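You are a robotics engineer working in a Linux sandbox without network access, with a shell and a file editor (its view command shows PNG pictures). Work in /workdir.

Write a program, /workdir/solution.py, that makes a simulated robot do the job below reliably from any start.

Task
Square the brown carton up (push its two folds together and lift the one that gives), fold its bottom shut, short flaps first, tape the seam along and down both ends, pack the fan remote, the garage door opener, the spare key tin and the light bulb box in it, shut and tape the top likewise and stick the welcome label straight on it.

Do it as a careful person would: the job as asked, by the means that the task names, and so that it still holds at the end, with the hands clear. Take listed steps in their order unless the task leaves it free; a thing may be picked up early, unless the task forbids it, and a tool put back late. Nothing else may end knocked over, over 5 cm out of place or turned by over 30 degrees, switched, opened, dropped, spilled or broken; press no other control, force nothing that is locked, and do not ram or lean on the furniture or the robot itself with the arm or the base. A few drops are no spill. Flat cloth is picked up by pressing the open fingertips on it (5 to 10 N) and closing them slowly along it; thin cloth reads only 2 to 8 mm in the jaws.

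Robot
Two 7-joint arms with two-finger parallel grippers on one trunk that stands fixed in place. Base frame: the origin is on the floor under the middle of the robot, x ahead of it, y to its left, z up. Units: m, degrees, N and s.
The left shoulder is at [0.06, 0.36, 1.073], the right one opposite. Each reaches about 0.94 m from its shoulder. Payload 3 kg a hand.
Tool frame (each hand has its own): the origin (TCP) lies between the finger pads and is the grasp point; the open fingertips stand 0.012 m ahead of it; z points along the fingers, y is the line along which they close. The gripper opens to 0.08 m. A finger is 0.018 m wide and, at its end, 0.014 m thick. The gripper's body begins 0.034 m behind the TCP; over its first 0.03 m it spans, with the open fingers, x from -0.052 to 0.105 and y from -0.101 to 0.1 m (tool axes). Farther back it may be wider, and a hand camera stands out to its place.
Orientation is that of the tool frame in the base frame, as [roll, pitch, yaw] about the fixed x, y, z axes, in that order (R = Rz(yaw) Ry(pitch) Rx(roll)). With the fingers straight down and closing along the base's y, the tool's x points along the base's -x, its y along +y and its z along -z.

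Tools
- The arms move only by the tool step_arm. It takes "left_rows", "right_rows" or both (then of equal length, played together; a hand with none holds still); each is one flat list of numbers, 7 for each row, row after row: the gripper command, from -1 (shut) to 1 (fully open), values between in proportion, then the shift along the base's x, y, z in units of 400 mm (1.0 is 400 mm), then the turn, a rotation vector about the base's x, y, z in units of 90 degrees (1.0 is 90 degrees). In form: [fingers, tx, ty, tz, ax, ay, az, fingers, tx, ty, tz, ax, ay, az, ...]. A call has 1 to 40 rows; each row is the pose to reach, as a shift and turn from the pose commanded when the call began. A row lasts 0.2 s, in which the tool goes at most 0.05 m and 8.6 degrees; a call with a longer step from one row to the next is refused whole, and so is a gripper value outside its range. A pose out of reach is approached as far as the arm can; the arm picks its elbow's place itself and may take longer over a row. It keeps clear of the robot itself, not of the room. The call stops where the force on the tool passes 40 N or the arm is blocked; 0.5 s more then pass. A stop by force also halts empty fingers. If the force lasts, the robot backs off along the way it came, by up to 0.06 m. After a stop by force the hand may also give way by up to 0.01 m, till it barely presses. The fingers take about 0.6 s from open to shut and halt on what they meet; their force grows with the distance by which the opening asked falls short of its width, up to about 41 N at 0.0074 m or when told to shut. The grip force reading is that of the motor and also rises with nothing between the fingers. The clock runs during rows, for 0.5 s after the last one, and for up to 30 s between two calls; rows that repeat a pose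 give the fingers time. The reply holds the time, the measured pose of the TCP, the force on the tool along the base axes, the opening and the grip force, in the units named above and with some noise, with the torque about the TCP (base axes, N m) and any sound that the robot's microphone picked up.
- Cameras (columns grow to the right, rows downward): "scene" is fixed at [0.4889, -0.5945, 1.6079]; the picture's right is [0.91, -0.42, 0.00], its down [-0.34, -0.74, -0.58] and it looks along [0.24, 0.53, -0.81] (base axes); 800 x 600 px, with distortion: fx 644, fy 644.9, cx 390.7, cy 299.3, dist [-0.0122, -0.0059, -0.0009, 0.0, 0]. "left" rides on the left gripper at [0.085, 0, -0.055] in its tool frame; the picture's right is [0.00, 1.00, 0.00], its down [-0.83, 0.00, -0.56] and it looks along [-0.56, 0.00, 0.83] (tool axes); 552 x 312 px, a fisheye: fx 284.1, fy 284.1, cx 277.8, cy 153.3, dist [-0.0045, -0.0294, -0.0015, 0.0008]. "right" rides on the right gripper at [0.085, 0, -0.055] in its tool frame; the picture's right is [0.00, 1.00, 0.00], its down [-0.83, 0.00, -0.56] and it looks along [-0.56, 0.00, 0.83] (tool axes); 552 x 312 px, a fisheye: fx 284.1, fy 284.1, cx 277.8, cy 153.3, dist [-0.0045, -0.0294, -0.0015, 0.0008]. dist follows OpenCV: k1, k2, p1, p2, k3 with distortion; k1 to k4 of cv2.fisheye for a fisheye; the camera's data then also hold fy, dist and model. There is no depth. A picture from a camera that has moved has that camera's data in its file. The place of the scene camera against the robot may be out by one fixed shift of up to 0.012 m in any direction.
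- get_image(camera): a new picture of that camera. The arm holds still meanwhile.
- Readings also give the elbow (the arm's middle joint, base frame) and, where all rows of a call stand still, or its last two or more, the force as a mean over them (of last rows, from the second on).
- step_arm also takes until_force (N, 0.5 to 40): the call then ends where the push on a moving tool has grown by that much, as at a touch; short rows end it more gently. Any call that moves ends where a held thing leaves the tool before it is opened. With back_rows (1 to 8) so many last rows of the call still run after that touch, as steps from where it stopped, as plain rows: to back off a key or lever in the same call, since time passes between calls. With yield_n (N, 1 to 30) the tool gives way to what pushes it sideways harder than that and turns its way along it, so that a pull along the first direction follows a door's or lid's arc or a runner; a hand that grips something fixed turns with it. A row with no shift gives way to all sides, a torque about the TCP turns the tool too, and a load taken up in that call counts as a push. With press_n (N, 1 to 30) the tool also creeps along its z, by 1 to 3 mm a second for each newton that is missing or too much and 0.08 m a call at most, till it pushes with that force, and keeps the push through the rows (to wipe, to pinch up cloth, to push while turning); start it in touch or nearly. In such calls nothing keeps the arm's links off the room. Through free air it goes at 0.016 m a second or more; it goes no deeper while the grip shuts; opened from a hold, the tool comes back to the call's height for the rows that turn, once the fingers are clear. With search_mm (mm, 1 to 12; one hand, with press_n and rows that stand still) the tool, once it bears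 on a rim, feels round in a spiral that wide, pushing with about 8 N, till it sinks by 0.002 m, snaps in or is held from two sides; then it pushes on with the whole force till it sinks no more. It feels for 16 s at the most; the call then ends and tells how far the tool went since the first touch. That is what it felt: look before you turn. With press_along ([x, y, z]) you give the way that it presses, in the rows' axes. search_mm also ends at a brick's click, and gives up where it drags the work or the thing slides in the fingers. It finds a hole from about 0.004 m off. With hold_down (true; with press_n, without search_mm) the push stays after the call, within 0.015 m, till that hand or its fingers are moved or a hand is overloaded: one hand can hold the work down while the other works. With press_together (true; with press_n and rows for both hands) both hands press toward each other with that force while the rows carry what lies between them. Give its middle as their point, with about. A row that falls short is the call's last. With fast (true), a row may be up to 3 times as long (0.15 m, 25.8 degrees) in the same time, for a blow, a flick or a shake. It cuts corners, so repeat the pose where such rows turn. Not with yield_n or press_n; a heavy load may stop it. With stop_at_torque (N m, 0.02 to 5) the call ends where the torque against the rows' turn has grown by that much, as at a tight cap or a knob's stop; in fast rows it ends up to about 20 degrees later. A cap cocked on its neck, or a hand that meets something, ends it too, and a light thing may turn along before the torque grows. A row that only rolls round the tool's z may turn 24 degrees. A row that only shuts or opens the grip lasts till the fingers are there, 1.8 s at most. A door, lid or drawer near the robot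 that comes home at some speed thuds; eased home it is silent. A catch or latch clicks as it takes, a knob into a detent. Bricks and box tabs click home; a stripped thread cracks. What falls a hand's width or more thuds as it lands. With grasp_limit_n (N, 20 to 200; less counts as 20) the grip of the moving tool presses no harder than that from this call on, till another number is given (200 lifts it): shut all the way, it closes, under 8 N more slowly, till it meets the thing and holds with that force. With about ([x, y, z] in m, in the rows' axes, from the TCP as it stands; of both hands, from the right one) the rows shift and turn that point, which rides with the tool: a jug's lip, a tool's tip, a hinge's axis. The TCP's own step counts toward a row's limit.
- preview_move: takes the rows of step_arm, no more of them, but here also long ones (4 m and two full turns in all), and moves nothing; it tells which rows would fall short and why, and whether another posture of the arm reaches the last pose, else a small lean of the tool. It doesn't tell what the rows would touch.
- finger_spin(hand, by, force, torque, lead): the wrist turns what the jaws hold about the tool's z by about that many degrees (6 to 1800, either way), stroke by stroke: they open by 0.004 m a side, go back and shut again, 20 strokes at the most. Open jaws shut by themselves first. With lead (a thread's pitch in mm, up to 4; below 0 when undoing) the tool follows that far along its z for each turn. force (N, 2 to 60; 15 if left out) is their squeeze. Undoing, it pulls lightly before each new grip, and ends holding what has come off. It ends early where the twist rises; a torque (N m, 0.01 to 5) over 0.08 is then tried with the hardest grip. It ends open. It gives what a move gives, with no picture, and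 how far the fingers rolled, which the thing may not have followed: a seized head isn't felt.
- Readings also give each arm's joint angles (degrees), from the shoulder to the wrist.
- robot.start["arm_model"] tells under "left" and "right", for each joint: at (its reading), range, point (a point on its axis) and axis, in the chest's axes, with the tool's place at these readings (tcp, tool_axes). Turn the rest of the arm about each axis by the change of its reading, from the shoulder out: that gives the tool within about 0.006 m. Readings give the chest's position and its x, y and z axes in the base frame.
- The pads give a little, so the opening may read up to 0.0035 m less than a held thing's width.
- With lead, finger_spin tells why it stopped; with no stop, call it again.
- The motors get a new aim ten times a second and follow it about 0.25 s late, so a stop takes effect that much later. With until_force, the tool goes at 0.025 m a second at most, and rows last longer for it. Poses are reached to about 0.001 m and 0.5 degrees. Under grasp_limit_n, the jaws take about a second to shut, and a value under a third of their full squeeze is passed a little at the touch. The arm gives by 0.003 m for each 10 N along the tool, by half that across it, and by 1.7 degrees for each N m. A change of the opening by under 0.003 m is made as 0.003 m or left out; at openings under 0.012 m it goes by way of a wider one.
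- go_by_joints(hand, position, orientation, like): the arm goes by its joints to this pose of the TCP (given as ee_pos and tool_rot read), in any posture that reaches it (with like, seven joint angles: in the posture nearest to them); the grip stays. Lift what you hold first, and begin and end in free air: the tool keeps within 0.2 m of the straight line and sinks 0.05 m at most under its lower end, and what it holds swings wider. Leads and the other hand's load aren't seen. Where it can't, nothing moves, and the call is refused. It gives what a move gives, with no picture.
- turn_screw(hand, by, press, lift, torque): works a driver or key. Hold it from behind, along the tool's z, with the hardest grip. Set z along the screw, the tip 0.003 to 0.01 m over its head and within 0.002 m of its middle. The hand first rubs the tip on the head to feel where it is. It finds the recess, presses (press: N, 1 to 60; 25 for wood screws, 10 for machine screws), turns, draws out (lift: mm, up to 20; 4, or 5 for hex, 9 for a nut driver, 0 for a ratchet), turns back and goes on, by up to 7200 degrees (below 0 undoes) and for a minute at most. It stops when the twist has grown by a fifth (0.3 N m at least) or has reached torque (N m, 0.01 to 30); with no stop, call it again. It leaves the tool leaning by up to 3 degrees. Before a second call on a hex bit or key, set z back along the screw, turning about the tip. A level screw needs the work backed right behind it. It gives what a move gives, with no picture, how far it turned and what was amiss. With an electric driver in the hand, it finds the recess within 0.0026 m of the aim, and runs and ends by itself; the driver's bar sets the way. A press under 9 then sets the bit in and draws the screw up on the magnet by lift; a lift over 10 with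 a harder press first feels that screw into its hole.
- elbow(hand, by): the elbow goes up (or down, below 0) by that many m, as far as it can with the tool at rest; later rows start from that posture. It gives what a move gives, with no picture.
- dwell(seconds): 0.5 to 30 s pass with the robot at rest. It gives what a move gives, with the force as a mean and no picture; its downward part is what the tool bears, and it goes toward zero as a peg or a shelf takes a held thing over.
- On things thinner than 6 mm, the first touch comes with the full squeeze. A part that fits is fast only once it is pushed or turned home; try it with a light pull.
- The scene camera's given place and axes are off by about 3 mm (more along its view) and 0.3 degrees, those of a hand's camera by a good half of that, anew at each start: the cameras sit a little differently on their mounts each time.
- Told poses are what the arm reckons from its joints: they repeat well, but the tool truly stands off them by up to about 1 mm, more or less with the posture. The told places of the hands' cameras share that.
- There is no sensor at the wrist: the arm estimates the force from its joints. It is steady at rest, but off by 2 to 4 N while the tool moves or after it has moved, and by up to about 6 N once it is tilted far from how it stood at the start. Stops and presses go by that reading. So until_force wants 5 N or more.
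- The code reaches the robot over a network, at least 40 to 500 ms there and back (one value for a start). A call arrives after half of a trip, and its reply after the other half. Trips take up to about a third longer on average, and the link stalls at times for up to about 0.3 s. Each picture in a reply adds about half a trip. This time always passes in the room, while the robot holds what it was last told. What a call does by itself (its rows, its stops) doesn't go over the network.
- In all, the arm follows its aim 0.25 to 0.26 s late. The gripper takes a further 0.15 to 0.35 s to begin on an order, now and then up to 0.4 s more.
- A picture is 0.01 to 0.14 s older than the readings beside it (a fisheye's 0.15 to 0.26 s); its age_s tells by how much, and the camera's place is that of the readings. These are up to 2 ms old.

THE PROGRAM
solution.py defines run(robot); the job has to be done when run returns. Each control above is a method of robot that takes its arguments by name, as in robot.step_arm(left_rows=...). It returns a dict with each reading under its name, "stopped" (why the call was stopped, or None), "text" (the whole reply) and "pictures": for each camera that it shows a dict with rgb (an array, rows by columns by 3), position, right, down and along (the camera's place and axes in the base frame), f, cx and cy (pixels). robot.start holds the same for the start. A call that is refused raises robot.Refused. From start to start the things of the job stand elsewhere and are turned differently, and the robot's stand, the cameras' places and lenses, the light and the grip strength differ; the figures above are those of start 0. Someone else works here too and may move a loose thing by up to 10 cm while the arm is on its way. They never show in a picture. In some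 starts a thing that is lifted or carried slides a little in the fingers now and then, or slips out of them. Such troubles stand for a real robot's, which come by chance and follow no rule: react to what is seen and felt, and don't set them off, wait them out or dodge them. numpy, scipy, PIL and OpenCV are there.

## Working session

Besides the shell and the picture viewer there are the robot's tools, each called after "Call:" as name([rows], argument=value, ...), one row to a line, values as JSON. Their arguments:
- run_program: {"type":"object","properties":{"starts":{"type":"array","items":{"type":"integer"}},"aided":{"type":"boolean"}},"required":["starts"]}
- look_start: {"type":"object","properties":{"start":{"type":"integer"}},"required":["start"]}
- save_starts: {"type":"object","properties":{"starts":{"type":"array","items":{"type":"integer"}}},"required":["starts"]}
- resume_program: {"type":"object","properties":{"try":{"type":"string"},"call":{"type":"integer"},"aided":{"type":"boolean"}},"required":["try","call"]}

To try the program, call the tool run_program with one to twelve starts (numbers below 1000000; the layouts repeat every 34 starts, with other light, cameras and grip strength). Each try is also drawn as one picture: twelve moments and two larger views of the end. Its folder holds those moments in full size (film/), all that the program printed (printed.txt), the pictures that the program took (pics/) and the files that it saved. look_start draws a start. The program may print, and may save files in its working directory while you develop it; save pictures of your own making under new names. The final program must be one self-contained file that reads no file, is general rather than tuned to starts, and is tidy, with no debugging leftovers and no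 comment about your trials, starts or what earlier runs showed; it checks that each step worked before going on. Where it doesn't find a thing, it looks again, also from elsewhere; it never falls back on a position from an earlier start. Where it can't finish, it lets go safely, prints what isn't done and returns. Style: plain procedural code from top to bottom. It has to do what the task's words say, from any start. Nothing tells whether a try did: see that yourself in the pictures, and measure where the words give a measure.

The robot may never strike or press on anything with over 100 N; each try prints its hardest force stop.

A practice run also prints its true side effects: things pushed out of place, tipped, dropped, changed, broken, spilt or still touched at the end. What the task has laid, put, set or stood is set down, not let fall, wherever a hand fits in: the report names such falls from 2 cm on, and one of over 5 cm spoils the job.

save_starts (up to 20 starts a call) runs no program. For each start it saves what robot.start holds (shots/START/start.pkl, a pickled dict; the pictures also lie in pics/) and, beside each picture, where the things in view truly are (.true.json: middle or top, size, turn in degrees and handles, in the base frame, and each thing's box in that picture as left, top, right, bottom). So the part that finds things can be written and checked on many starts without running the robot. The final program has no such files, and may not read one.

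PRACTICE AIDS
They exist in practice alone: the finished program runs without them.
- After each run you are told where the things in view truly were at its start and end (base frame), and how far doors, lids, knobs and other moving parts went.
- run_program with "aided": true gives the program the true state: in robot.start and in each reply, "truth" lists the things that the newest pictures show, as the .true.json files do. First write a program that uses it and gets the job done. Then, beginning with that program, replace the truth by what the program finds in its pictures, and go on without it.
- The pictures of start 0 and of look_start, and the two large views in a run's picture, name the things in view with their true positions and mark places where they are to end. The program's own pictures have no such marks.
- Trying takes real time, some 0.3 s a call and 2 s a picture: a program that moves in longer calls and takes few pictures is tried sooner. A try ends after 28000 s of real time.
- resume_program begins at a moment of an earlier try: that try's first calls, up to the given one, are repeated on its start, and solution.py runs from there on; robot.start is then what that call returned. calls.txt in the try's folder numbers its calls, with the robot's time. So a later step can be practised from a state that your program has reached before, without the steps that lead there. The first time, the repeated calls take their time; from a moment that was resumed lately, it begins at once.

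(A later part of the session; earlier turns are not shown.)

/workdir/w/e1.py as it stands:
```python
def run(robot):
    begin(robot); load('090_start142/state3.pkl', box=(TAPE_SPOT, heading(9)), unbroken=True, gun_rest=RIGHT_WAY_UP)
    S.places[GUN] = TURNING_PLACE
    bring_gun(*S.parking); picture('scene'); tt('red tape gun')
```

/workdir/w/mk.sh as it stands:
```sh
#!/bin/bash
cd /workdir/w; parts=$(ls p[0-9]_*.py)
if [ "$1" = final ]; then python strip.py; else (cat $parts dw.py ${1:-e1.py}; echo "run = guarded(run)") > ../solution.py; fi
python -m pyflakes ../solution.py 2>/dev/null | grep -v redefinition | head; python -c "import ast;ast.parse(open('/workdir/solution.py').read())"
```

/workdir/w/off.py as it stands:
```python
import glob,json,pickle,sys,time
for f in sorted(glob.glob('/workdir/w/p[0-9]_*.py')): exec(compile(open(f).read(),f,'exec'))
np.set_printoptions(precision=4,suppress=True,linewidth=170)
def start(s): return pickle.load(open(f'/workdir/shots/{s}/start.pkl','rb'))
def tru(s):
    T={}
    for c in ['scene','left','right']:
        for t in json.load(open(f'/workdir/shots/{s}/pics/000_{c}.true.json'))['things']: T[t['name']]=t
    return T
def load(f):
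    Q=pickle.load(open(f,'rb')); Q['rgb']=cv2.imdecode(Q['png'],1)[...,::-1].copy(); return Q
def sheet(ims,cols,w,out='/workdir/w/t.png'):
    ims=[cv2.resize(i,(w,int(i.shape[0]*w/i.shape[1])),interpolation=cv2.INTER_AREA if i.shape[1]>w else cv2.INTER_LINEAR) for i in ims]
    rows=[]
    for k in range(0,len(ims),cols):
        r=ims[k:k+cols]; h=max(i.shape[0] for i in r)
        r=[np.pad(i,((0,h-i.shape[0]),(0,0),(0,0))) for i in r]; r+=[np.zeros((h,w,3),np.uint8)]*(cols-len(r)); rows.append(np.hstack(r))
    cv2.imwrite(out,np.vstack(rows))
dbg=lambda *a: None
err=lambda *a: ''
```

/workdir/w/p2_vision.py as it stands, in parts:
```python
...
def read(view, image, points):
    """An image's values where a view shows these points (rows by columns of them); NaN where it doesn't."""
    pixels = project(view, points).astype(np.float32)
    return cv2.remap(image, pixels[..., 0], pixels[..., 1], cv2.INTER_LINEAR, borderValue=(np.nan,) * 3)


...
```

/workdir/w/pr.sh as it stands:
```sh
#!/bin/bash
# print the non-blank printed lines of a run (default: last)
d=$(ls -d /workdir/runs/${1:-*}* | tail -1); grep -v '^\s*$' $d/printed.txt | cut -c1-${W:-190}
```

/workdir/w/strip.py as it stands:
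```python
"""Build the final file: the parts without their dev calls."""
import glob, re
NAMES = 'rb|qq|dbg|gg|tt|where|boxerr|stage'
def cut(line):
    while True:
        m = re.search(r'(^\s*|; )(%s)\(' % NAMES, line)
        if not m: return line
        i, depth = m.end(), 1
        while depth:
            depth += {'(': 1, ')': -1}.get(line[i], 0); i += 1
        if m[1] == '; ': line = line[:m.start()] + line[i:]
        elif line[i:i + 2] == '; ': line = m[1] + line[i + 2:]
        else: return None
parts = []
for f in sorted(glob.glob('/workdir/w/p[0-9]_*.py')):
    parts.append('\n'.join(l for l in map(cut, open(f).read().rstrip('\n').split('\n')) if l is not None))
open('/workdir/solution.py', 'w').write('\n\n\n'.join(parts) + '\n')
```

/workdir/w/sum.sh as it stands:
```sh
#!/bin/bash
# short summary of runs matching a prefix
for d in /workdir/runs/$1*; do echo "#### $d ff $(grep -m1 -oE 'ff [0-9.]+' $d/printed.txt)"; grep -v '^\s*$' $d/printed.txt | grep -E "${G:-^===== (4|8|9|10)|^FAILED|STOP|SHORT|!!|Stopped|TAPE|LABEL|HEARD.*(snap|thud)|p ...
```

View /workdir/runs/093_start191/film.png

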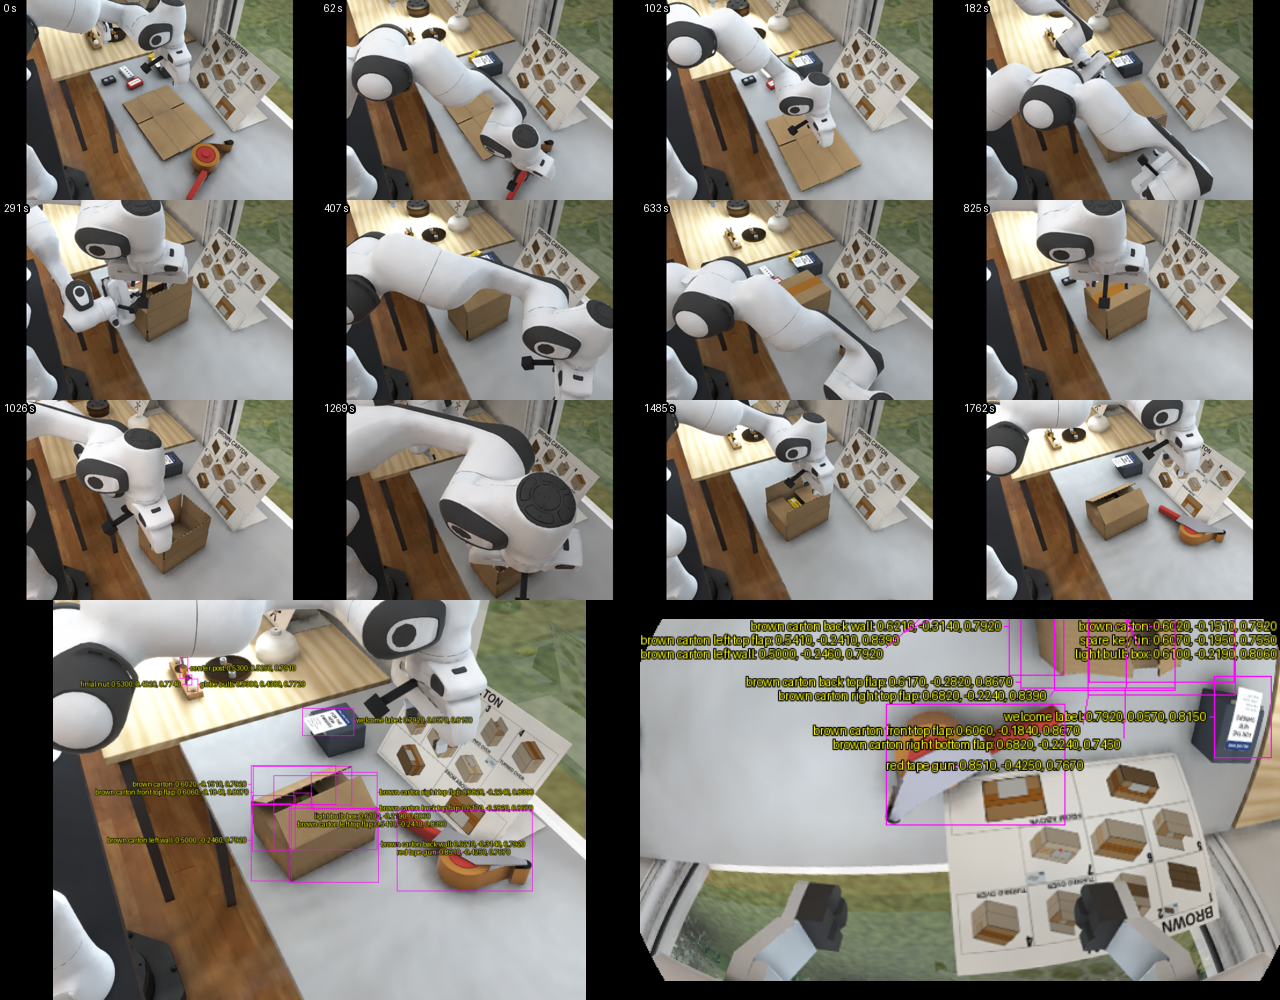

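View /workdir/runs/093_start190/film.png

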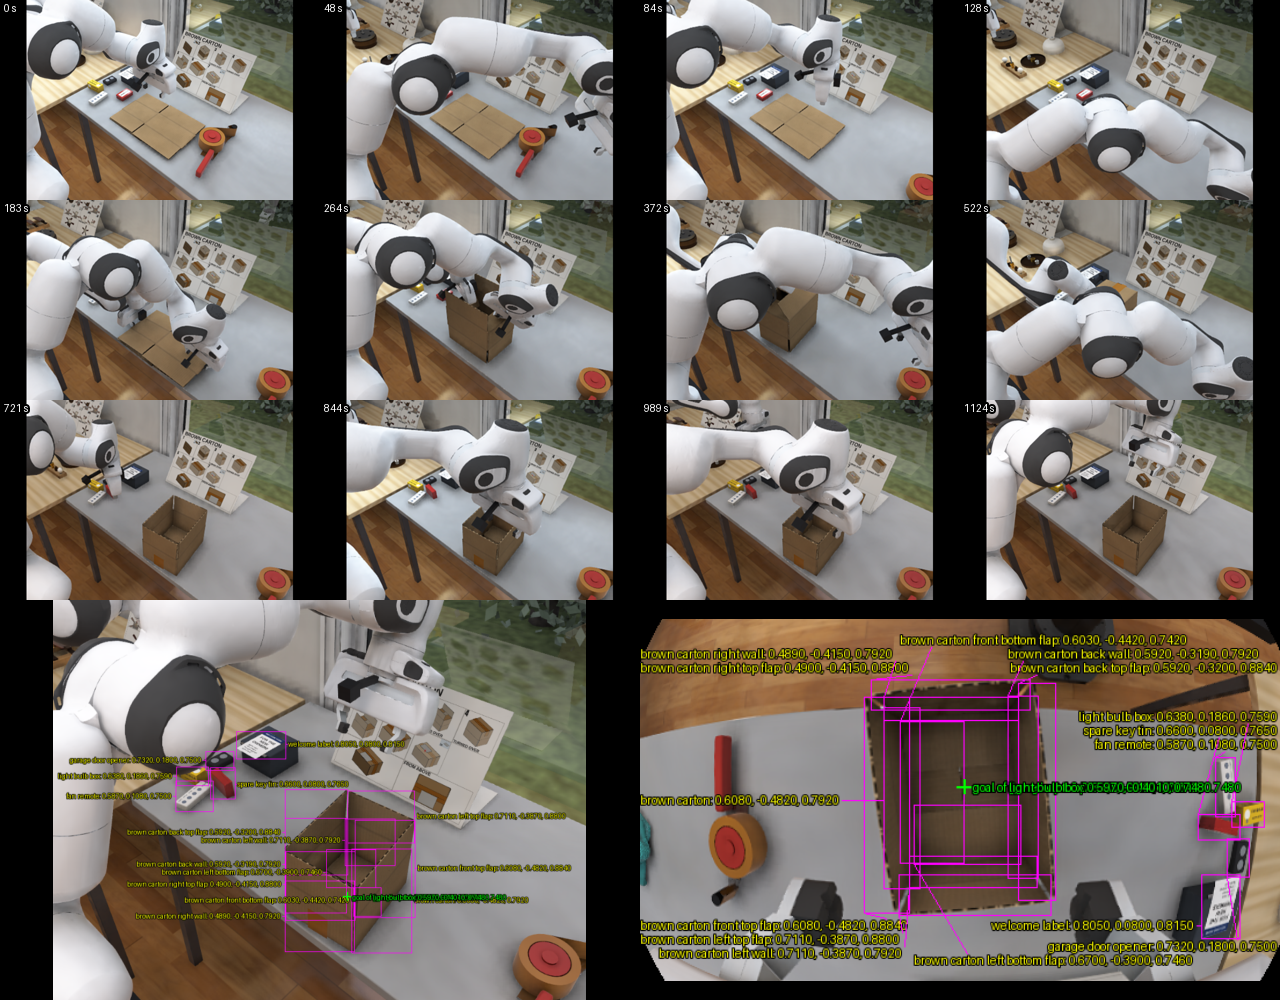

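```bash
cd /workdir/w; echo > e1.py; ./mk.sh; ls ../runs/093_start190/pics | grep png | tr '\n' ' '
```

```text
000_left.png 000_right.png 000_scene.png 003_left.png 007_right.png 011_left.png 013_left.png 017_left.png 021_right.png 024_right.png 026_right.png 029_right.png 031_right.png 046_right.png 049_right.png 052_right.png 056_left.png 060_right.png 064_left.png 066_left.png 070_right.png 073_right.png 075_right.png 087_right.png 090_right.png 098_right.png 128_left.png 129_right.png 132_left.png 133_right.png 145_left.png 146_right.png 161_left.png 162_right.png 171_left.png 172_right.png 195_left.png 196_right.png 199_right.png 246_left.png 247_right.png 249_left.png 252_right.png 257_right.png 304_left.png 305_right.png 307_left.png 310_right.png 313_left.png 314_right.png 325_left.png 326_right.png 335_left.png 336_right.png 338_right.png 342_left.png 354_left.png 355_right.png 357_right.png 360_right.png 362_right.png 365_right.png 368_left.png 371_right.png 374_left.png 376_left.png 379_right.png 381_right.png 383_left.png 386_right.png 389_left.png 391_left.png 394_right.png 396_right.png 398_left.png 400_right.png 403_left.png 405_left.png 408_right.png 410_right.png 418_left.png 419_right.png 421_right.png 424_right.png 426_right.png 428_right.png 431_left.png 434_right.png 437_left.png 439_left.png 443_right.png 445_right.png 447_left.png 450_right.png 452_left.png 454_left.png 457_right.png 459_right.png 461_left.png 463_right.png 466_left.png 468_left.png 472_right.png 474_right.png 481_left.png 482_right.png 484_right.png 487_right.png 489_right.png 491_right.png 494_left.png 497_right.png 501_left.png 503_left.png 506_right.png 508_right.png 510_left.png 513_right.png 515_left.png 517_left.png 520_right.png 522_right.png 524_left.png 526_right.png 529_left.png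 532_left.png 535_right.png 537_right.png 545_left.png 546_right.png 548_right.png 551_right.png 553_right.png 555_right.png 558_left.png 561_right.png 565_left.png 567_left.png 570_right.png 572_right.png 574_left.png 577_right.png 579_left.png 581_left.png 584_right.png 586_right.png 588_left.png 590_right.png 593_left.png 595_left.png 599_right.png 601_right.png 608_left.png 609_right.png 611_right.png 
```

Call:
run_program(starts=[190,191], aided=true)

```text
start 190: the program ran to its end; ended at 1298 s after 599 calls; force stops 0; side effects: none; picture: runs/094_start190/film.png
truly, at the start (base frame, m): brown carton middle [0.665, -0.16, 0.742], turned -90.0 degrees; fan remote middle [0.589, 0.101, 0.75], turned -175.0 degrees; brown carton inside top [0.62, -0.16, 0.823], turned -90.0 degrees; garage door opener middle [0.732, 0.18, 0.75], turned 177.0 degrees; spare key tin middle [0.7, 0.02, 0.752], turned 2.0 degrees; light bulb box middle [0.638, 0.186, 0.759], turned 96.0 degrees; welcome label middle [0.805, 0.08, 0.815], turned -90.0 degrees; brown carton back bottom flap middle [0.574, -0.32, 0.751], turned to 0.0 degrees (shut 90.0, open 0.0); brown carton back wall middle [0.665, -0.32, 0.751], turned to 178.0 degrees (shut 90.0, open 0.0); brown carton right bottom flap middle [0.578, -0.35, 0.745], turned to -0.0 degrees (shut 90.0, open 0.0); brown carton right wall middle [0.665, -0.35, 0.745], turned to 2.0 degrees (shut 90.0, open 0.0); brown carton front bottom flap middle [0.574, -0.16, 0.742], turned to 0.0 degrees (shut 90.0, open 0.0); brown carton left bottom flap middle [0.578, -0.13, 0.748], turned to 0.0 degrees (shut 90.0, open 0.0); brown carton back top flap middle [0.756, -0.32, 0.751], turned to 0.0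 degrees (shut 90.0, open 0.0); brown carton left wall middle [0.665, -0.13, 0.748], turned to 2.0 degrees (shut 90.0, open 0.0); brown carton right top flap middle [0.753, -0.35, 0.745], turned to -0.0 degrees (shut 90.0, open 0.0)
truly, at the end (base frame, m): brown carton middle [0.598, -0.162, 0.792], turned 9.0 degrees; welcome label middle [0.805, 0.08, 0.815], turned -90.0 degrees; brown carton back top flap middle [0.618, -0.284, 0.843], turned to 90.1 degrees (shut 90.0, open 0.0); brown carton right top flap middle [0.681, -0.232, 0.839], turned to 90.4 degrees (shut 90.0, open 0.0); brown carton back wall middle [0.624, -0.324, 0.792], turned to 90.3 degrees (shut 90.0, open 0.0); brown carton front top flap middle [0.604, -0.203, 0.843], turned to 90.3 degrees (shut 90.0, open 0.0); brown carton left top flap middle [0.541, -0.254, 0.839], turned to 90.4 degrees (shut 90.0, open 0.0); red tape gun middle [0.865, -0.447, 0.767], turned -96.0 degrees; brown carton right wall middle [0.722, -0.226, 0.792], turned to 89.7 degrees (shut 90.0, open 0.0); globe bulb middle [0.58, 0.438, 0.772], turned -90.0 degrees; finial nut middle [0.58, 0.482, 0.774], turned -90.0 degrees; brown carton left wall middle [0.501, -0.261, 0.792], turned to 89.7 degrees (shut 90.0, open 0.0)
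truly, parts that move: brown carton back bottom flap turns from 90 (shut) to 0 (open) degrees: 0 at the start, -0.2 to 90.3 on the way, 90 at the end; brown carton back wall turns from 90 (shut) to 0 (open) degrees: 178 at the start, 45 to 178 on the way, 90.3 at the end; brown carton right bottom flap turns from 90 (shut) to 0 (open) degrees: -0 at the start, -0 to 151.5 on the way, 89.8 at the end; brown carton right wall turns from 90 (shut) to 0 (open) degrees: 2 at the start, 2 to 135 on the way, 89.7 at the end; brown carton front bottom flap turns from 90 (shut) to 0 (open) degrees: 0 at the start, 0 to 90.4 on the way, 90 at the end; brown carton left bottom flap turns from 90 (shut) to 0 (open) degrees: 0 at the start, 0 to 150.8 on the way, 89.8 at the end; brown carton back top flap turns from 90 (shut) to 0 (open) degrees: 0 at the start, -2.8 to 90.3 on the way, 90.1 at the end; brown carton left wall turns from 90 (shut) to 0 (open) degrees: 2 at the start, 2 to 135 on the way, 89.7 at the end

 t1295 |l [0.42, 0.3, 1.14] F[0.5, 1.1, 2.3] w0.08 |r [0.724, -0.433, 1.14] F[-2.5, 0.6, -0.9] w0.08
  q [7, -35, 2, 142, 1, 73, 8] [-13, 18, 8, 85, -2, 74, 2]
Stopped: the tape gun won't lie where it is put. Not done: shutting and taping the top, sticking the label on, putting the tape gun back.

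start 191: the program ran to its end; ended at 1716 s after 669 calls; force stops 0; side effects: none; picture: runs/094_start191/film.png
truly, at the start (base frame, m): brown carton middle [0.638, -0.174, 0.742], turned -84.0 degrees; fan remote middle [0.601, 0.124, 0.75], turned -82.0 degrees; brown carton inside top [0.594, -0.179, 0.823], turned -84.0 degrees; garage door opener middle [0.494, 0.105, 0.75], turned -173.0 degrees; spare key tin middle [0.606, 0.021, 0.752], turned -168.0 degrees; light bulb box middle [0.8, 0.178, 0.759], turned -153.0 degrees; welcome label middle [0.792, 0.057, 0.815], turned -92.0 degrees; brown carton back wall middle [0.654, -0.333, 0.751], turned to 178.0 degrees (shut 90.0, open 0.0); brown carton back bottom flap middle [0.563, -0.342, 0.751], turned to 0.0 degrees (shut 90.0, open 0.0); brown carton right wall middle [0.657, -0.364, 0.745], turned to 2.0 degrees (shut 90.0, open 0.0); brown carton right bottom flap middle [0.57, -0.372, 0.745], turned to -0.0 degrees (shut 90.0, open 0.0); brown carton back top flap middle [0.745, -0.325, 0.751], turned to 0.0 degrees (shut 90.0, open 0.0); brown carton right top flap middle [0.744, -0.355, 0.745], turned to -0.0 degrees (shut 90.0, open 0.0); brown carton front bottom flap middle [0.547, -0.183, 0.742], turned to 0.0 degrees (shut 90.0, open 0.0); brown carton left wall middle [0.635, -0.144, 0.748], turned to 2.0 degrees (shut 90.0, open 0.0); brown carton left bottom flap middle [0.548, -0.153, 0.748], turned to 0.0 degrees (shut 90.0, open 0.0)
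truly, at the end (base frame, m): brown carton middle [0.603, -0.16, 0.792], turned 9.0 degrees; welcome label middle [0.607, -0.202, 0.845], turned -81.0 degrees; red tape gun middle [0.655, -0.55, 0.769], turned 31.0 degrees; brown carton back top flap middle [0.62, -0.282, 0.843], turned to 90.2 degrees (shut 90.0, open 0.0); brown carton back wall middle [0.626, -0.322, 0.792], turned to 89.4 degrees (shut 90.0, open 0.0); brown carton left top flap middle [0.544, -0.252, 0.839], turned to 90.6 degrees (shut 90.0, open 0.0); brown carton right top flap middle [0.684, -0.229, 0.839], turned to 90.8 degrees (shut 90.0, open 0.0); brown carton left wall middle [0.504, -0.258, 0.792], turned to 90.6 degrees (shut 90.0, open 0.0); brown carton front top flap middle [0.609, -0.2, 0.843], turned to 90.3 degrees (shut 90.0, open 0.0); brown carton right wall middle [0.725, -0.224, 0.792], turned to 90.6 degrees (shut 90.0, open 0.0)
truly, parts that move: brown carton back wall turns from 90 (shut) to 0 (open) degrees: 178 at the start, 45 to 178 on the way, 89.4 at the end; brown carton back bottom flap turns from 90 (shut) to 0 (open) degrees: 0 at the start, 0 to 90.4 on the way, 90 at the end; brown carton right wall turns from 90 (shut) to 0 (open) degrees: 2 at the start, 2 to 135 on the way, 90.6 at the end; brown carton right bottom flap turns from 90 (shut) to 0 (open) degrees: -0 at the start, -0 to 151.1 on the way, 89.7 at the end; brown carton back top flap turns from 90 (shut) to 0 (open) degrees: 0 at the start, -2.8 to 90.4 on the way, 90.2 at the end; brown carton right top flap turns from 90 (shut) to 0 (open) degrees: -0 at the start, -0 to 151.2 on the way, 90.8 at the end; brown carton front bottom flap turns from 90 (shut) to 0 (open) degrees: 0 at the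 start, -0.1 to 90.4 on the way, 90 at the end; brown carton left wall turns from 90 (shut) to 0 (open) degrees: 2 at the start, 2 to 135 on the way, 90.6 at the end
l {'centre': [0.607, -0.202, 0.845], 'size': [0.076, 0.114, 0.0], 'yaw': -81.0, 'tilt': 0, 'foot_top_z': [0.844, 0.845]}
===== 10 putting the tape gun back t1708 call 666
  pic 146 right
   locate tape gun sure 0.99 [ 0.6557 -0.5493] 31.7 err [0.7 0.7] 0.7
The carton is packed, taped and labelled.
```

```bash
cd /workdir/w; G='^=====|^FAILED|STOP|SHORT|!!|Stopped|TAPE|LABEL|HEARD.*(snap|thud)|packed,|DRAG|fallen gun|GUN ' N=70 W=200 ./sum.sh 094
```

```text
#### /workdir/runs/094_start190 ff ff 24.1
===== 0 finding the things t0 call 0
===== 1 putting the tape gun aside t48 call 23
   GUN taken centre [ 3.  -0.5 10. ] handle [ -1.  -0. -15.] ff 24.1 M [-0.08, 0.46, 0.06]  bbf=0 btf=0 bw=178 fbf=0 ftf=0 rbf=-0 rtf=-0 rw=2
   GUN put centre [ 3.  -0.5 10. ] handle [  0.  -0. -16.] ff 24.0 M [-0.12, 0.07, 0.17] 
===== 2 squaring the carton up t72 call 37
===== 3 shutting and taping the bottom t152 call 70
   GUN taken centre [ 4.  -0.5 10. ] handle [  0.  -0. -16.] ff 24.7 M [-0.13, 0.19, 0.06]  bbf=90.3 bw=88 fbf=90.3 ftf=0.5 lbf=90.4 ltf=0 lw=92 rbf=90.5
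   STOP stopped in row 17 (right hand): the held thing left the tool; the commanded pose is now the measured one
FAILED Failed('the tape gun has slipped out of the fingers') ['tape:1313', 'tape_seam:1271', 'go:170', 'move:1650', 'move:161']
   fallen gun [0.26 0.25 0.37 0.27] 0.720 -0.612 276 (-90, 21) err [ 55.  -56.4] -69.0
   fallen gun [0.33 0.4  0.52 0.29] 0.660 -0.612 324 (-90, 21) err [ -5.  -56.4] -21.0
   GUN taken centre [ 2.  -0.5  9. ] handle [ -2.  -1. -16.] ff 24.4 M [0.02, -0.02, 0.14]  fbf=53.3 ftf=1 lbf=90.2 ltf=0 lw=91.5 rbf=90.4 rtf=-0 rw=91.5
   GUN put centre [ 2.  -0.5 10. ] handle [ -2.   0. -16.] ff 23.9 M [-0.15, 0.2, -0.04] 
   GUN taken centre [ 4.  -0.5 11. ] handle [ -1.  -1. -16.] ff 23.7 M [-0.23, 0.13, 0.18]  bbf=90.3 bw=90.4 fbf=90.3 lbf=90.4 ltf=0 lw=89.6 rbf=90.4 rw=89.6
   GUN poised centre [ 5.  -0.5 12. ] handle [ -1.   1. -17.] ff 24.1 M [-0.09, -0.16, 0.24]  bbf=90.3 bw=90.4 fbf=90.3 lbf=90.4 ltf=0 lw=89.6 rbf=90.4 rw=89.6
   HEARD t478 heard: snap
   GUN put centre [ 2.  -0.5 12. ] handle [ -2.   0. -17.] ff 24.1 M [-0.18, 0.22, 0.11]  bbf=90.3 btf=1.9 bw=90.4 fbf=90.3 lbf=90.7 lw=89.6 rbf=90.8 rw=89.6
TAPE [1. 1. 1.]
===== 4 packing the spare key tin t551 call 247
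===== 5 packing the garage door opener t627 call 280
   STOP stopped in row 5 (right hand): the held thing left the tool; the commanded pose is now the measured one
FAILED Failed('the garage door opener has slipped out of the fingers') ['fetch_and_put:1488', 'put_in_carton:1478', 'go:170', 'move:1650', 'move:161']
===== 6 packing the fan remote t765 call 345
===== 7 packing the light bulb box t839 call 378
===== 8 shutting and taping the top t916 call 412
   GUN taken centre [ 3.  -0.5 10. ] handle [ -1.   0. -16.] ff 23.8 M [-0.13, 0.19, 0.16]  btf=90.3 bw=90.4 fbf=90 ftf=90.3 lbf=89.7 ltf=90.2 lw=89.6 rtf=90.2
   GUN poised centre [ 3.  -0.5 10. ] handle [ -2.  -0. -17.] ff 23.5 M [0.15, -0.02, -0.06]  btf=90.3 bw=90.4 fbf=90 ftf=90.3 lbf=89.7 ltf=90.2 lw=89.6 rtf=90.2
   HEARD t1147 heard: snap
   STOP stopped in row 26 (right hand): the held thing left the tool; the commanded pose is now the measured one
FAILED Failed('the tape gun has slipped out of the fingers') ['tape:1313', 'tape_seam:1306', 'go:170', 'move:1650', 'move:161']
   fallen gun [0.09 0.09 0.12 0.1 ] 0.474 -0.980 108 (-90, 21) 
   fallen gun [0.11 0.07 0.14 0.11] 0.478 -0.612 108 (-90, 21) 
   fallen gun [0.05 0.05 0.12 0.06] 0.478 -0.860 222 (-90, 21) err [-387.3 -412.8] -42.0
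   fallen gun [0.09 0.1  0.14 0.15] 0.458 0.156 246 (90, 7) err [-407.  603.] -18.0
   fallen gun [0.38 0.68 0.47 0.35] 0.864 -0.448 264 (180, 4) 
   fallen gun [0.3  0.64 0.46 0.36] 0.864 -0.448 264 (180, 4) err [-1. -1.] 0.0
FAILED Failed("the tape gun can't be got at") ['drag_gun:938']
   fallen gun [0.3  0.63 0.46 0.36] 0.864 -0.448 264 (180, 4) err [-1. -1.] 0.0
FAILED Failed("the tape gun can't be got at") ['drag_gun:938']
   fallen gun [0.3  0.63 0.46 0.36] 0.864 -0.448 264 (180, 4) err [-1. -1.] 0.0
FAILED Failed("the tape gun can't be got at") ['drag_gun:938']
   fallen gun [0.36 0.69 0.44 0.36] 0.864 -0.448 264 (180, 4) err [-1. -1.] 0.0
FAILED Failed("the tape gun can't be got at") ['drag_gun:938']
   fallen gun [0.36 0.69 0.44 0.36] 0.864 -0.448 264 (180, 4) err [-1. -1.] 0.0
FAILED Failed("the tape gun can't be got at") ['drag_gun:938']
   fallen gun [0.36 0.69 0.44 0.36] 0.864 -0.448 264 (180, 4) err [-1. -1.] 0.0
FAILED Failed("the tape gun can't be got at") ['drag_gun:938']
   fallen gun [0.36 0.7  0.44 0.36] 0.864 -0.448 264 (180, 4) err [-1. -1.] 0.0
FAILED Failed("the tape gun can't be got at") ['drag_gun:938']
   fallen gun [0.36 0.67 0.43 0.37] 0.864 -0.448 264 (180, 4) err [-1. -1.] 0.0
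FAILED Failed("the tape gun can't be got at") ['drag_gun:938']
   fallen gun [0.36 0.67 0.44 0.36] 0.868 -0.448 264 (180, 4) err [ 3. -1.] 0.0
FAILED Failed("the tape gun can't be got at") ['drag_gun:938']
   fallen gun [0.36 0.69 0.44 0.37] 0.864 -0.448 264 (180, 4) err [-1. -1.] 0.0
FAILED Failed("the tape gun can't be got at") ['drag_gun:938']
   fallen gun [0.36 0.67 0.43 0.37] 0.864 -0.448 264 (180, 4) err [-1. -1.] 0.0
FAILED Failed("the tape gun can't be got at") ['drag_gun:938']
   fallen gun [0.36 0.69 0.44 0.37] 0.864 -0.448 264 (180, 4) err [-1. -1.] 0.0
FAILED Failed("the tape gun can't be got at") ['drag_gun:938']
FAILED Failed("the tape gun won't lie where it is put") ['shut_top:1610', 'shut_face:1353', 'bring_gun:972']
Stopped: the tape gun won't lie where it is put. Not done: shutting and taping the top, sticking the label on, putting the tape gun back.
#### /workdir/runs/094_start191 ff ff 25.0
===== 0 finding the things t0 call 0
===== 1 putting the tape gun aside t54 call 23
   GUN taken centre [ 2.  -1.5 10. ] handle [ -1.  -1. -16.] ff 25.0 M [-0.16, 0.21, 0.0]  bbf=0 btf=0 bw=178 fbf=0 rbf=-0 rtf=-0 rw=2
   STOP stopped in row 13 (right hand): the held thing left the tool; the commanded pose is now the measured one
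FAILED Failed('the tape gun has slipped out of the fingers') ['put_gun:905', 'go:170', 'move:1650', 'move:161']
   fallen gun [0.07 0.05 0.07 0.06] 0.758 -0.733 180 (-90, 21) err [ 83.5 162.7] -19.0
   fallen gun [0.05 0.04 0.05 0.06] 0.714 -0.713 264 (90, 7) err [ 39.5 182.7] 65.0
   fallen gun [0.05 0.05 0.09 0.05] 0.742 -0.693 174 (-90, 21) 
   fallen gun [0.11 0.18 0.19 0.16] 0.530 0.052 174 (-90, 21) 
   fallen gun [0.04 0.07 0.06 0.06] 0.816 -0.368 36 (180, 4) 
   fallen gun [0.13 0.14 0.14 0.11] 0.540 0.054 180 (-90, 21) 
   fallen gun [0.12 0.12 0.11 0.11] 0.564 0.008 6 (0, 0) 
   fallen gun [0.16 0.2  0.16 0.19] 0.500 -0.044 210 (180, 4) 
   fallen gun [0.29 0.43 0.48 0.33] 0.492 -0.892 174 (-90, 21) err [-183.    4.] -25.0
   fallen gun [0.13 0.14 0.16 0.16] 0.502 0.012 174 (90, 7) err [-173.  908.] -25.0
   fallen gun [0.08 0.18 0.3  0.21] 0.560 -0.148 264 (-90, 21) 
   fallen gun [0.1  0.11 0.1  0.1 ] 0.496 0.054 180 (180, 4) 
   fallen gun [0.13 0.16 0.14 0.16] 0.492 0.008 186 (180, 4) 
   fallen gun [0.14 0.2  0.25 0.22] 0.564 -0.116 264 (-90, 21) 
   fallen gun [0.25 0.64 0.28 0.38] 0.676 -0.896 18 (180, 4) err [1. 0.] -1.0
   fallen gun [0.27 0.67 0.29 0.39] 0.676 -0.896 18 (180, 4) err [1. 0.] -1.0
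   GUN taken centre [-18.  -35.5  29. ] handle [-25.  -0.  -7.] ff 24.8 M [0.0, -0.15, 0.03] 
   GUN put centre [-16.  -34.5  33. ] handle [-25.   0.  -7.] ff 25.0 M [-0.11, 0.12, 0.02]  bbf=0 btf=0 bw=178 rbf=-0 rtf=-0 rw=2
   fallen gun [0.26 0.61 0.25 0.37] 0.660 -0.644 60 (180, 4) err [ 1. -3.] 0.0
   GUN spun centre [115.   -0.5 116. ] handle [-33.  -0.  40.] ff 19.6 M [-0.5, 0.09, -0.03]  bbf=0 btf=0 bw=178 rbf=-0 rtf=-0 rw=2
   GUN down centre [-102.    -0.5    4. ] handle [-103.   -1.   -3.] ff 19.3 M [0.1, -0.46, -0.03]  bbf=0 bw=178 rbf=-0 rtf=-0 rw=2
   GUN taken centre [ 1.  -0.5 11. ] handle [ -2.   0. -15.] ff 24.2 M [-0.31, -0.04, -0.08]  bbf=0 btf=0 bw=178 rbf=-0 rw=2
   GUN put centre [ 2.  -0.5 12. ] handle [ -2.  -0. -14.] ff 25.2 M [-0.26, 0.12, 0.07] 
===== 2 squaring the carton up t290 call 112
===== 3 shutting and taping the bottom t381 call 145
   GUN taken centre [ 3.  -0.5 11. ] handle [ -2.  -0. -15.] ff 25.3 M [-0.15, 0.22, -0.06]  bbf=90.3 btf=0.6 bw=89.3 fbf=90.3 lbf=90.5 ltf=0 lw=90.7 rbf=90.5 rw=90.7
   GUN poised centre [ 4.   0.5 10. ] handle [ -1.   1. -17.] ff 25.0 M [-0.1, 0.06, 0.0]  bbf=90.3 btf=0.4 bw=89.3 fbf=90.3 lbf=90.5 ltf=0 lw=90.7 rbf=90.5 rw=90.7
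   HEARD t646 heard: snap
   GUN put centre [ 3.   0.5 11. ] handle [ -1.   1. -14.] ff 24.7 M [-0.14, 0.19, 0.05]  bbf=90.4 btf=1.2 bw=89.3 fbf=90.3 lbf=91.6 ltf=0 lw=90.7 rbf=91.1 rw=90.7
TAPE [1. 1. 1.]
===== 4 packing the spare key tin t731 call 278
===== 5 packing the garage door opener t842 call 317
   HEARD t872 heard: thud
   STOP stopped in row 7 (left hand): the held thing left the tool; the commanded pose is now the measured one
FAILED Failed('the garage door opener has slipped out of the fingers') ['fetch_and_put:1489', 'relay:1457', 'go:170', 'move:1650', 'move:161']
   HEARD t929 heard: thud
   STOP stopped in row 9 (left hand): the held thing left the tool; the commanded pose is now the measured one
FAILED Failed('the garage door opener has slipped out of the fingers') ['fetch_and_put:1489', 'relay:1457', 'go:170', 'move:1650', 'move:161']
FAILED Failed("the garage door opener isn't in the fingers") ['fetch_and_put:1489', 'relay:1449', 'grip_item:1435', 'grip:640', 'need:29']
===== 6 packing the fan remote t1070 call 416
   STOP stopped in row 4 (left hand): the held thing left the tool; the commanded pose is now the measured one
FAILED Failed('the fan remote has slipped out of the fingers') ['fetch_and_put:1489', 'relay:1457', 'go:170', 'move:1650', 'move:161']
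===== 7 packing the light bulb box t1216 call 478
===== 8 shutting and taping the top t1328 call 520
   GUN taken centre [ 2.  -1.5 11. ] handle [ -2.  -1. -14.] ff 25.0 M [-0.18, 0.2, 0.05]  bbf=90 btf=90.3 bw=89.4 fbf=90 ftf=90.3 ltf=90.6 lw=90.6 rbf=89.7 rtf=90.7 rw=90.6
   GUN poised centre [ 3.   0.5 11. ] handle [ -1.   0. -15.] ff 24.2 M [-0.02, 0.04, -0.17]  bbf=90 btf=90.3 bw=89.4 fbf=90 ftf=90.3 ltf=90.7 lw=90.6 rbf=89.7 rtf=90.7 rw=90.6
   HEARD t1577 heard: rip, snap, rip
   HEARD t1584 heard: snap
   GUN put centre [ 2.  -1.5 11. ] handle [ -2.  -0. -14.] ff 25.2 M [-0.44, 0.24, -0.02]  bbf=90.1 btf=90.2 bw=89.4 fbf=90 ftf=90.4 ltf=91.1 lw=90.6 rbf=89.8 rtf=91.6 rw=90.6
TAPE [1. 1. 1.]
===== 9 sticking the label on t1621 call 628
LABEL -0.0011097612689220508 0.04038925133254673 -0.04145017401581441
===== 10 putting the tape gun back t1708 call 666
The carton is packed, taped and labelled.
```

```bash
cd /workdir/runs/093_start190; paste <(grep get_image calls.txt | cut -d' ' -f1,2) <(ls pics | grep png | grep -v ^000) | sed -n 26,52p | tr '\n' ';'; echo; sed -n 278,305p calls.txt | tr '\n' ';'; cd /workdir/w; cat pv.py; python -c "
exec(open('off.py').read())
T=tru(20); print([k for k in T])
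for k in T:
    if 'leaf' in k or 'board' in k or 'sheet' in k or 'instr' in k: print(T[k])
"
```

```text
105 228.5	132_left.png;106 228.7	133_right.png;116 253.1	145_left.png;117 253.3	146_right.png;130 289.1	161_left.png;131 289.2	162_right.png;139 310.9	171_left.png;140 311.1	172_right.png;160 357.6	195_left.png;161 357.8	196_right.png;164 365.1	199_right.png;206 480.0	246_left.png;207 480.1	247_right.png;209 483.6	249_left.png;212 488.4	252_right.png;216 498.4	257_right.png;259 614.6	304_left.png;260 614.8	305_right.png;262 618.4	307_left.png;265 623.3	310_right.png;268 627.5	313_left.png;269 627.7	314_right.png;279 651.1	325_left.png;280 651.3	326_right.png;289 675.0	335_left.png;290 675.2	336_right.png;292 678.5	338_right.png;
278 651.0 s go_by_joints;279 651.1 s get_image;280 651.3 s get_image;281 655.4 s step_arm;282 657.0 s step_arm;283 658.3 s step_arm;284 664.1 s step_arm;285 665.3 s step_arm;286 667.6 s step_arm;287 674.2 s step_arm;288 674.9 s go_by_joints;289 675.0 s get_image;290 675.2 s get_image;291 678.5 s step_arm;292 678.5 s get_image;293 681.2 s step_arm;294 684.0 s step_arm;295 684.0 s get_image;296 686.6 s step_arm;297 689.2 s step_arm;298 691.9 s step_arm;299 693.1 s step_arm;300 694.9 s step_arm;301 695.6 s step_arm;302 696.6 s step_arm;303 697.8 s step_arm;304 700.9 s step_arm;305 704.1 s step_arm;import sys,glob,pickle,cv2,numpy as np
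def load(f):
    Q=pickle.load(open(f,'rb')); Q['rgb']=cv2.imdecode(Q['png'],1)[...,::-1].copy(); return Q
def sheet(ims,cols,w,out='/workdir/w/t.png'):
    ims=[cv2.resize(i,(w,int(i.shape[0]*w/i.shape[1])),interpolation=cv2.INTER_AREA if i.shape[1]>w else cv2.INTER_LINEAR) for i in ims]
    rows=[]
    for k in range(0,len(ims),cols):
        r=ims[k:k+cols]; h=max(i.shape[0] for i in r)
        r=[np.pad(i,((0,h-i.shape[0]),(0,0),(0,0))) for i in r]; r+=[np.zeros((h,w,3),np.uint8)]*(cols-len(r)); rows.append(np.hstack(r))
    cv2.imwrite(out,np.vstack(rows))
if __name__=='__main__':
    cols,w=int(sys.argv[1]),int(sys.argv[2]); ims=[]
    for f in sys.argv[3:]:
        i=load(f)['rgb'][...,::-1].copy() if f.endswith('pkl') else cv2.imread(f)
        cv2.putText(i,f.split('/')[-1][:-4],(4,16),0,.55,(0,255,255),2); ims.append(i)
    sheet(ims,cols,w)
['brown carton', 'fan remote', 'brown carton inside', 'garage door opener', 'spare key tin', 'light bulb box', 'welcome label', 'brown carton back wall', 'brown carton back bottom flap', 'brown carton right wall', 'brown carton right bottom flap', 'brown carton back top flap', 'brown carton front bottom flap', 'brown carton left wall', 'brown carton left bottom flap', 'brown carton front top flap']
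```

```bash
cd /workdir/w; cat > e1.py <<'E'
def run(robot):
    print(robot.start['text'])
E
./mk.sh; python pv.py 2 552 ../runs/093_start190/pics/{342_left,368_left,374_left,376_left}.png; sed -n 195,222p ../runs/093_start190/calls.txt | tr '\n' ';'
```

```text
195 455.3 s step_arm;196 457.3 s step_arm;197 458.8 s step_arm;198 460.6 s step_arm;199 461.6 s step_arm;200 467.5 s step_arm;201 471.1 s step_arm;202 473.2 s step_arm;203 474.4 s step_arm;204 475.6 s step_arm;205 479.9 s step_arm;206 480.0 s get_image;207 480.1 s get_image;208 483.6 s step_arm;209 483.6 s get_image;210 484.9 s step_arm;211 488.3 s step_arm;212 488.4 s get_image;213 489.6 s step_arm;214 493.2 s step_arm;215 498.4 s step_arm;216 498.4 s get_image;217 503.9 s step_arm;218 505.1 s step_arm;219 506.8 s step_arm;220 508.0 s step_arm;221 509.1 s step_arm;222 511.5 s step_arm;
```

View /workdir/w/t.png

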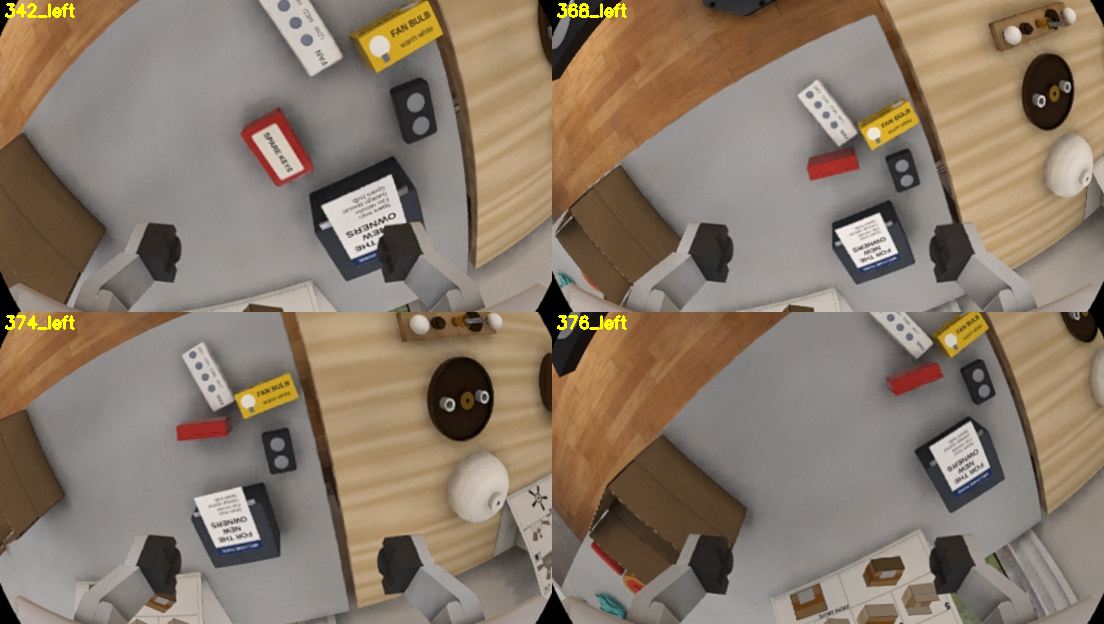

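Call:
resume_program(try="093_start190", call=301, aided=true)

```text
start 190: the program ran to its end; ended at 696 s after 0 calls; force stops 1, the hardest at 40 N; side effects: ho keys was dropped, not set down; spare key tin was let fall 6 cm into its place; picture: runs/095_start190/film.png
truly, at the start (base frame, m): brown carton middle [0.665, -0.16, 0.742], turned -90.0 degrees; fan remote middle [0.589, 0.101, 0.75], turned -175.0 degrees; brown carton inside top [0.62, -0.16, 0.823], turned -90.0 degrees; garage door opener middle [0.732, 0.18, 0.75], turned 177.0 degrees; spare key tin middle [0.7, 0.02, 0.752], turned 2.0 degrees; light bulb box middle [0.638, 0.186, 0.759], turned 96.0 degrees; welcome label middle [0.805, 0.08, 0.815], turned -90.0 degrees; brown carton back bottom flap middle [0.574, -0.32, 0.751], turned to 0.0 degrees (shut 90.0, open 0.0); brown carton back wall middle [0.665, -0.32, 0.751], turned to 178.0 degrees (shut 90.0, open 0.0); brown carton right bottom flap middle [0.578, -0.35, 0.745], turned to -0.0 degrees (shut 90.0, open 0.0); brown carton right wall middle [0.665, -0.35, 0.745], turned to 2.0 degrees (shut 90.0, open 0.0); brown carton front bottom flap middle [0.574, -0.16, 0.742], turned to 0.0 degrees (shut 90.0, open 0.0); brown carton left bottom flap middle [0.578, -0.13, 0.748], turned to 0.0 degrees (shut 90.0, open 0.0); brown carton back top flap middle [0.756, -0.32, 0.751], turned to 0.0 degrees (shut 90.0, open 0.0); brown carton left wall middle [0.665, -0.13, 0.748], turned to 2.0 degrees (shut 90.0, open 0.0); brown carton right top flap middle [0.753, -0.35, 0.745], turned to -0.0 degrees (shut 90.0, open 0.0)
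truly, at the end (base frame, m): brown carton middle [0.608, -0.482, 0.792], turned -173.0 degrees; fan remote middle [0.587, 0.108, 0.75], turned -168.0 degrees; brown carton inside top [0.597, -0.401, 0.748], turned -173.0 degrees; garage door opener middle [0.732, 0.18, 0.75], turned 177.0 degrees; spare key tin middle [0.66, 0.08, 0.765], turned -101.0 degrees; light bulb box middle [0.638, 0.186, 0.759], turned 96.0 degrees; welcome label middle [0.805, 0.08, 0.815], turned -90.0 degrees; label feeder middle [0.831, 0.08, 0.777], turned -90.0 degrees; brown carton right top flap middle [0.49, -0.415, 0.88], turned to 1.2 degrees (shut 90.0, open 0.0); brown carton back top flap middle [0.592, -0.32, 0.884], turned to 0.7 degrees (shut 90.0, open 0.0); brown carton front top flap middle [0.608, -0.482, 0.884], turned to 0.5 degrees (shut 90.0, open 0.0); brown carton back wall middle [0.592, -0.319, 0.792], turned to 88.2 degrees (shut 90.0, open 0.0); brown carton left top flap middle [0.711, -0.387, 0.88], turned to 0.0 degrees (shut 90.0, open 0.0); brown carton right wall middle [0.489, -0.415, 0.792], turned to 91.8 degrees (shut 90.0, open 0.0); brown carton back bottom flap middle [0.597, -0.36, 0.742], turned to 90.2 degrees (shut 90.0, open 0.0); brown carton left wall middle [0.711, -0.387, 0.792], turned to 91.7 degrees (shut 90.0, open 0.0)
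truly, parts that move: brown carton back bottom flap turns from 90 (shut) to 0 (open) degrees: 0 at the start, 0 to 90.3 on the way, 90.2 at the end; brown carton back wall turns from 90 (shut) to 0 (open) degrees: 178 at the start, 45 to 178 on the way, 88.2 at the end; brown carton right bottom flap turns from 90 (shut) to 0 (open) degrees: -0 at the start, -0 to 151.4 on the way, 89.9 at the end; brown carton right wall turns from 90 (shut) to 0 (open) degrees: 2 at the start, 2 to 135 on the way, 91.8 at the end; brown carton front bottom flap turns from 90 (shut) to 0 (open) degrees: 0 at the start, -0.2 to 90.3 on the way, 90.2 at the end; brown carton left bottom flap turns from 90 (shut) to 0 (open) degrees: 0 at the start, 0 to 150.9 on the way, 89.9 at the end; brown carton back top flap turns from 90 (shut) to 0 (open) degrees: 0 at the start, -0.3 to 1.9 on the way, 0.7 at the end; brown carton left wall turns from 90 (shut) to 0 (open) degrees: 2 at the start, 2 to 135 on the way, 91.7 at the end
angles: [-9.0, -27.1, -17.7, 137.6, -8.4, 68.6, -22.2]
right_elbow: [-0.0172, -0.3731, 1.39]
right joints allow a turn about the tool's z of: [150.0, -230.0]
chest position: [-0.0001, -0.0, 1.0729]
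chest axes: [[1.0, 0.0, 0.0], [0.0, 1.0, 0.0], [0.0, 0.0, 1.0]]
stops so far: 1, the hardest at 40 N
```

```bash
cd /workdir/w; W=260 ./pr.sh 095 | head -30; grep -n "" ../runs/093_start190/calls.txt | sed -n 296,302p
```

```text
clock: 695.6
left_ee_pos: [0.6553, -0.0285, 0.8907]
left_tool_rot: [179.9, -0.3, -178.7]
left_force: [-0.5, -1.0, 1.1]
left_mean force: [-0.41, -1.04, 1.16]
left_moment: [0.13, -0.09, -0.01]
left_grip_width: 0.0
left_finger_force: 18.8
left_joint angles: [36.7, 40.2, -4.5, 86.6, 3.7, 53.6, 32.3]
left_elbow: [0.2781, 0.2059, 1.2611]
right_ee_pos: [0.4203, -0.5603, 1.1191]
right_tool_rot: [179.9, 0.1, -179.6]
right_force: [-1.1, 1.7, -1.5]
right_mean force: [-1.17, 1.71, -1.47]
right_moment: [-0.13, -0.14, 0.07]
right_grip_width: 0.08
right_finger_force: 0.0
right_joint angles: [-9.0, -27.1, -17.7, 137.6, -8.4, 68.6, -22.2]
right_elbow: [-0.0172, -0.3731, 1.39]
right joints allow a turn about the tool's z of: [150.0, -230.0]
chest position: [-0.0001, -0.0, 1.0729]
chest axes: [[1.0, 0.0, 0.0], [0.0, 1.0, 0.0], [0.0, 0.0, 1.0]]
stops so far: 1, the hardest at 40 N
296:296 686.6 s step_arm
297:297 689.2 s step_arm
298:298 691.9 s step_arm
299:299 693.1 s step_arm
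300:300 694.9 s step_arm
301:301 695.6 s step_arm
302:302 696.6 s step_arm
```

```bash
cd /workdir/w; sed -n 22,66p ../runs/093_start190/calls.txt | tr '\n' ';'; python pv.py 3 400 ../runs/093_start190/pics/{031_right,046_right,049_right,052_right,070_right,073_right,075_right,087_right,090_right}.png; cd ../runs; for f in 0[89]*/printed.txt; do grep -A1 "slipped out of the fingers')" $f | grep -v '^--' | paste - - | sed -E "s/FAILED Failed\('the (.*) has slipped out of the fingers'\) \[([^]]*)\]/\1 \2/; s/'go:1[0-9]*.*move:161'//; s/F\[[^]]*\]//g" | sed "s|^|${f%/*} |" | cut -c1-200; done
```

```text
22 47.7 s step_arm;23 47.7 s get_image;24 50.2 s step_arm;25 50.3 s get_image;26 54.1 s step_arm;27 57.1 s step_arm;28 59.4 s step_arm;29 60.6 s step_arm;30 64.3 s step_arm;31 65.3 s step_arm;32 69.3 s step_arm;33 70.0 s step_arm;34 70.8 s step_arm;35 73.7 s step_arm;36 73.8 s get_image;37 78.0 s step_arm;38 78.1 s get_image;39 83.6 s step_arm;40 83.7 s get_image;41 88.3 s step_arm;42 90.5 s step_arm;43 90.6 s get_image;44 94.4 s step_arm;45 96.7 s step_arm;46 96.8 s get_image;47 100.5 s step_arm;48 103.0 s step_arm;49 103.0 s get_image;50 106.9 s step_arm;51 107.0 s get_image;52 111.4 s step_arm;53 114.2 s step_arm;54 114.2 s get_image;55 119.4 s step_arm;56 119.5 s get_image;57 121.5 s step_arm;58 121.5 s get_image;59 125.5 s step_arm;60 128.5 s step_arm;61 131.1 s step_arm;62 132.2 s step_arm;63 134.2 s step_arm;64 136.4 s step_arm;65 137.8 s step_arm;66 138.9 s step_arm;088_start50 garage door opener 'fetch_and_put:1355', 'relay:1324', 'set_down:583', 	 t605 |l [0.62, -0.19, 0.786]  w0.0 |r [0.42, -0.56, 1.119]  w0.0796
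088_start66 tape gun 'tape:1147', 'tape_seam:1112', 'run_along:1101', 	 t378 |l [0.554, -0.25, 0.938]  w0.0284 |r [0.745, -0.216, 1.059]  w0.0
088_start71 spare key tin 'fetch_and_put:1354', 'put_in_carton:1344', 	 t536 |l [0.42, 0.3, 1.12]  w0.08 |r [0.552, -0.212, 0.986]  w0.0038
090_start137 tape gun 'tape:1163', 'put_gun:797', 	 t419 |l [0.575, -0.174, 0.982]  w0.0403 |r [0.659, -0.671, 0.965]  w0.0
090_start141 tape gun 'tape:1163', 'put_gun:797', 	 t398 |l [0.571, -0.178, 0.983]  w0.0395 |r [0.62, -0.818, 0.833]  w0.0
090_start141 tape gun 'tape:1162', 'tape_seam:1155', 	 t1046 |l [0.57, -0.177, 0.905]  w0.0406 |r [0.683, -0.485, 1.063]  w0.0
090_start142 tape gun 'tape:1162', 'tape_seam:1155', 	 t413 |l [0.572, -0.175, 0.984]  w0.0403 |r [0.688, -0.471, 1.063]  w0.0
094_start190 tape gun 'tape:1313', 'tape_seam:1271', 	 t326 |l [0.549, -0.256, 0.939]  w0.0278 |r [0.687, -0.519, 1.063]  w0.0
094_start190 garage door opener 'fetch_and_put:1488', 'put_in_carton:1478', 	 t675 |l [0.42, 0.3, 1.119]  w0.0796 |r [0.572, -0.189, 0.97]  w0.015
094_start190 tape gun 'tape:1313', 'tape_seam:1306', 	 t1156 |l [0.57, -0.178, 0.906]  w0.0403 |r [0.69, -0.536, 1.062]  w0.0
094_start191 tape gun 'put_gun:905', 	 t74 |l [0.42, 0.299, 1.12]  w0.0799 |r [0.62, -0.819, 0.82]  w0.0
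094_start191 garage door opener 'fetch_and_put:1489', 'relay:1457', 	 t872 |l [0.534, -0.009, 0.889]  w0.0124 |r [0.421, -0.56, 1.12]  w0.0797
094_start191 garage door opener 'fetch_and_put:1489', 'relay:1457', 	 t929 |l [0.585, -0.15, 0.89]  w0.0288 |r [0.421, -0.559, 1.12]  w0.0797
094_start191 fan remote 'fetch_and_put:1489', 'relay:1457', 	 t1100 |l [0.601, 0.121, 0.888]  w0.0076 |r [0.42, -0.56, 1.119]  w0.0799
```

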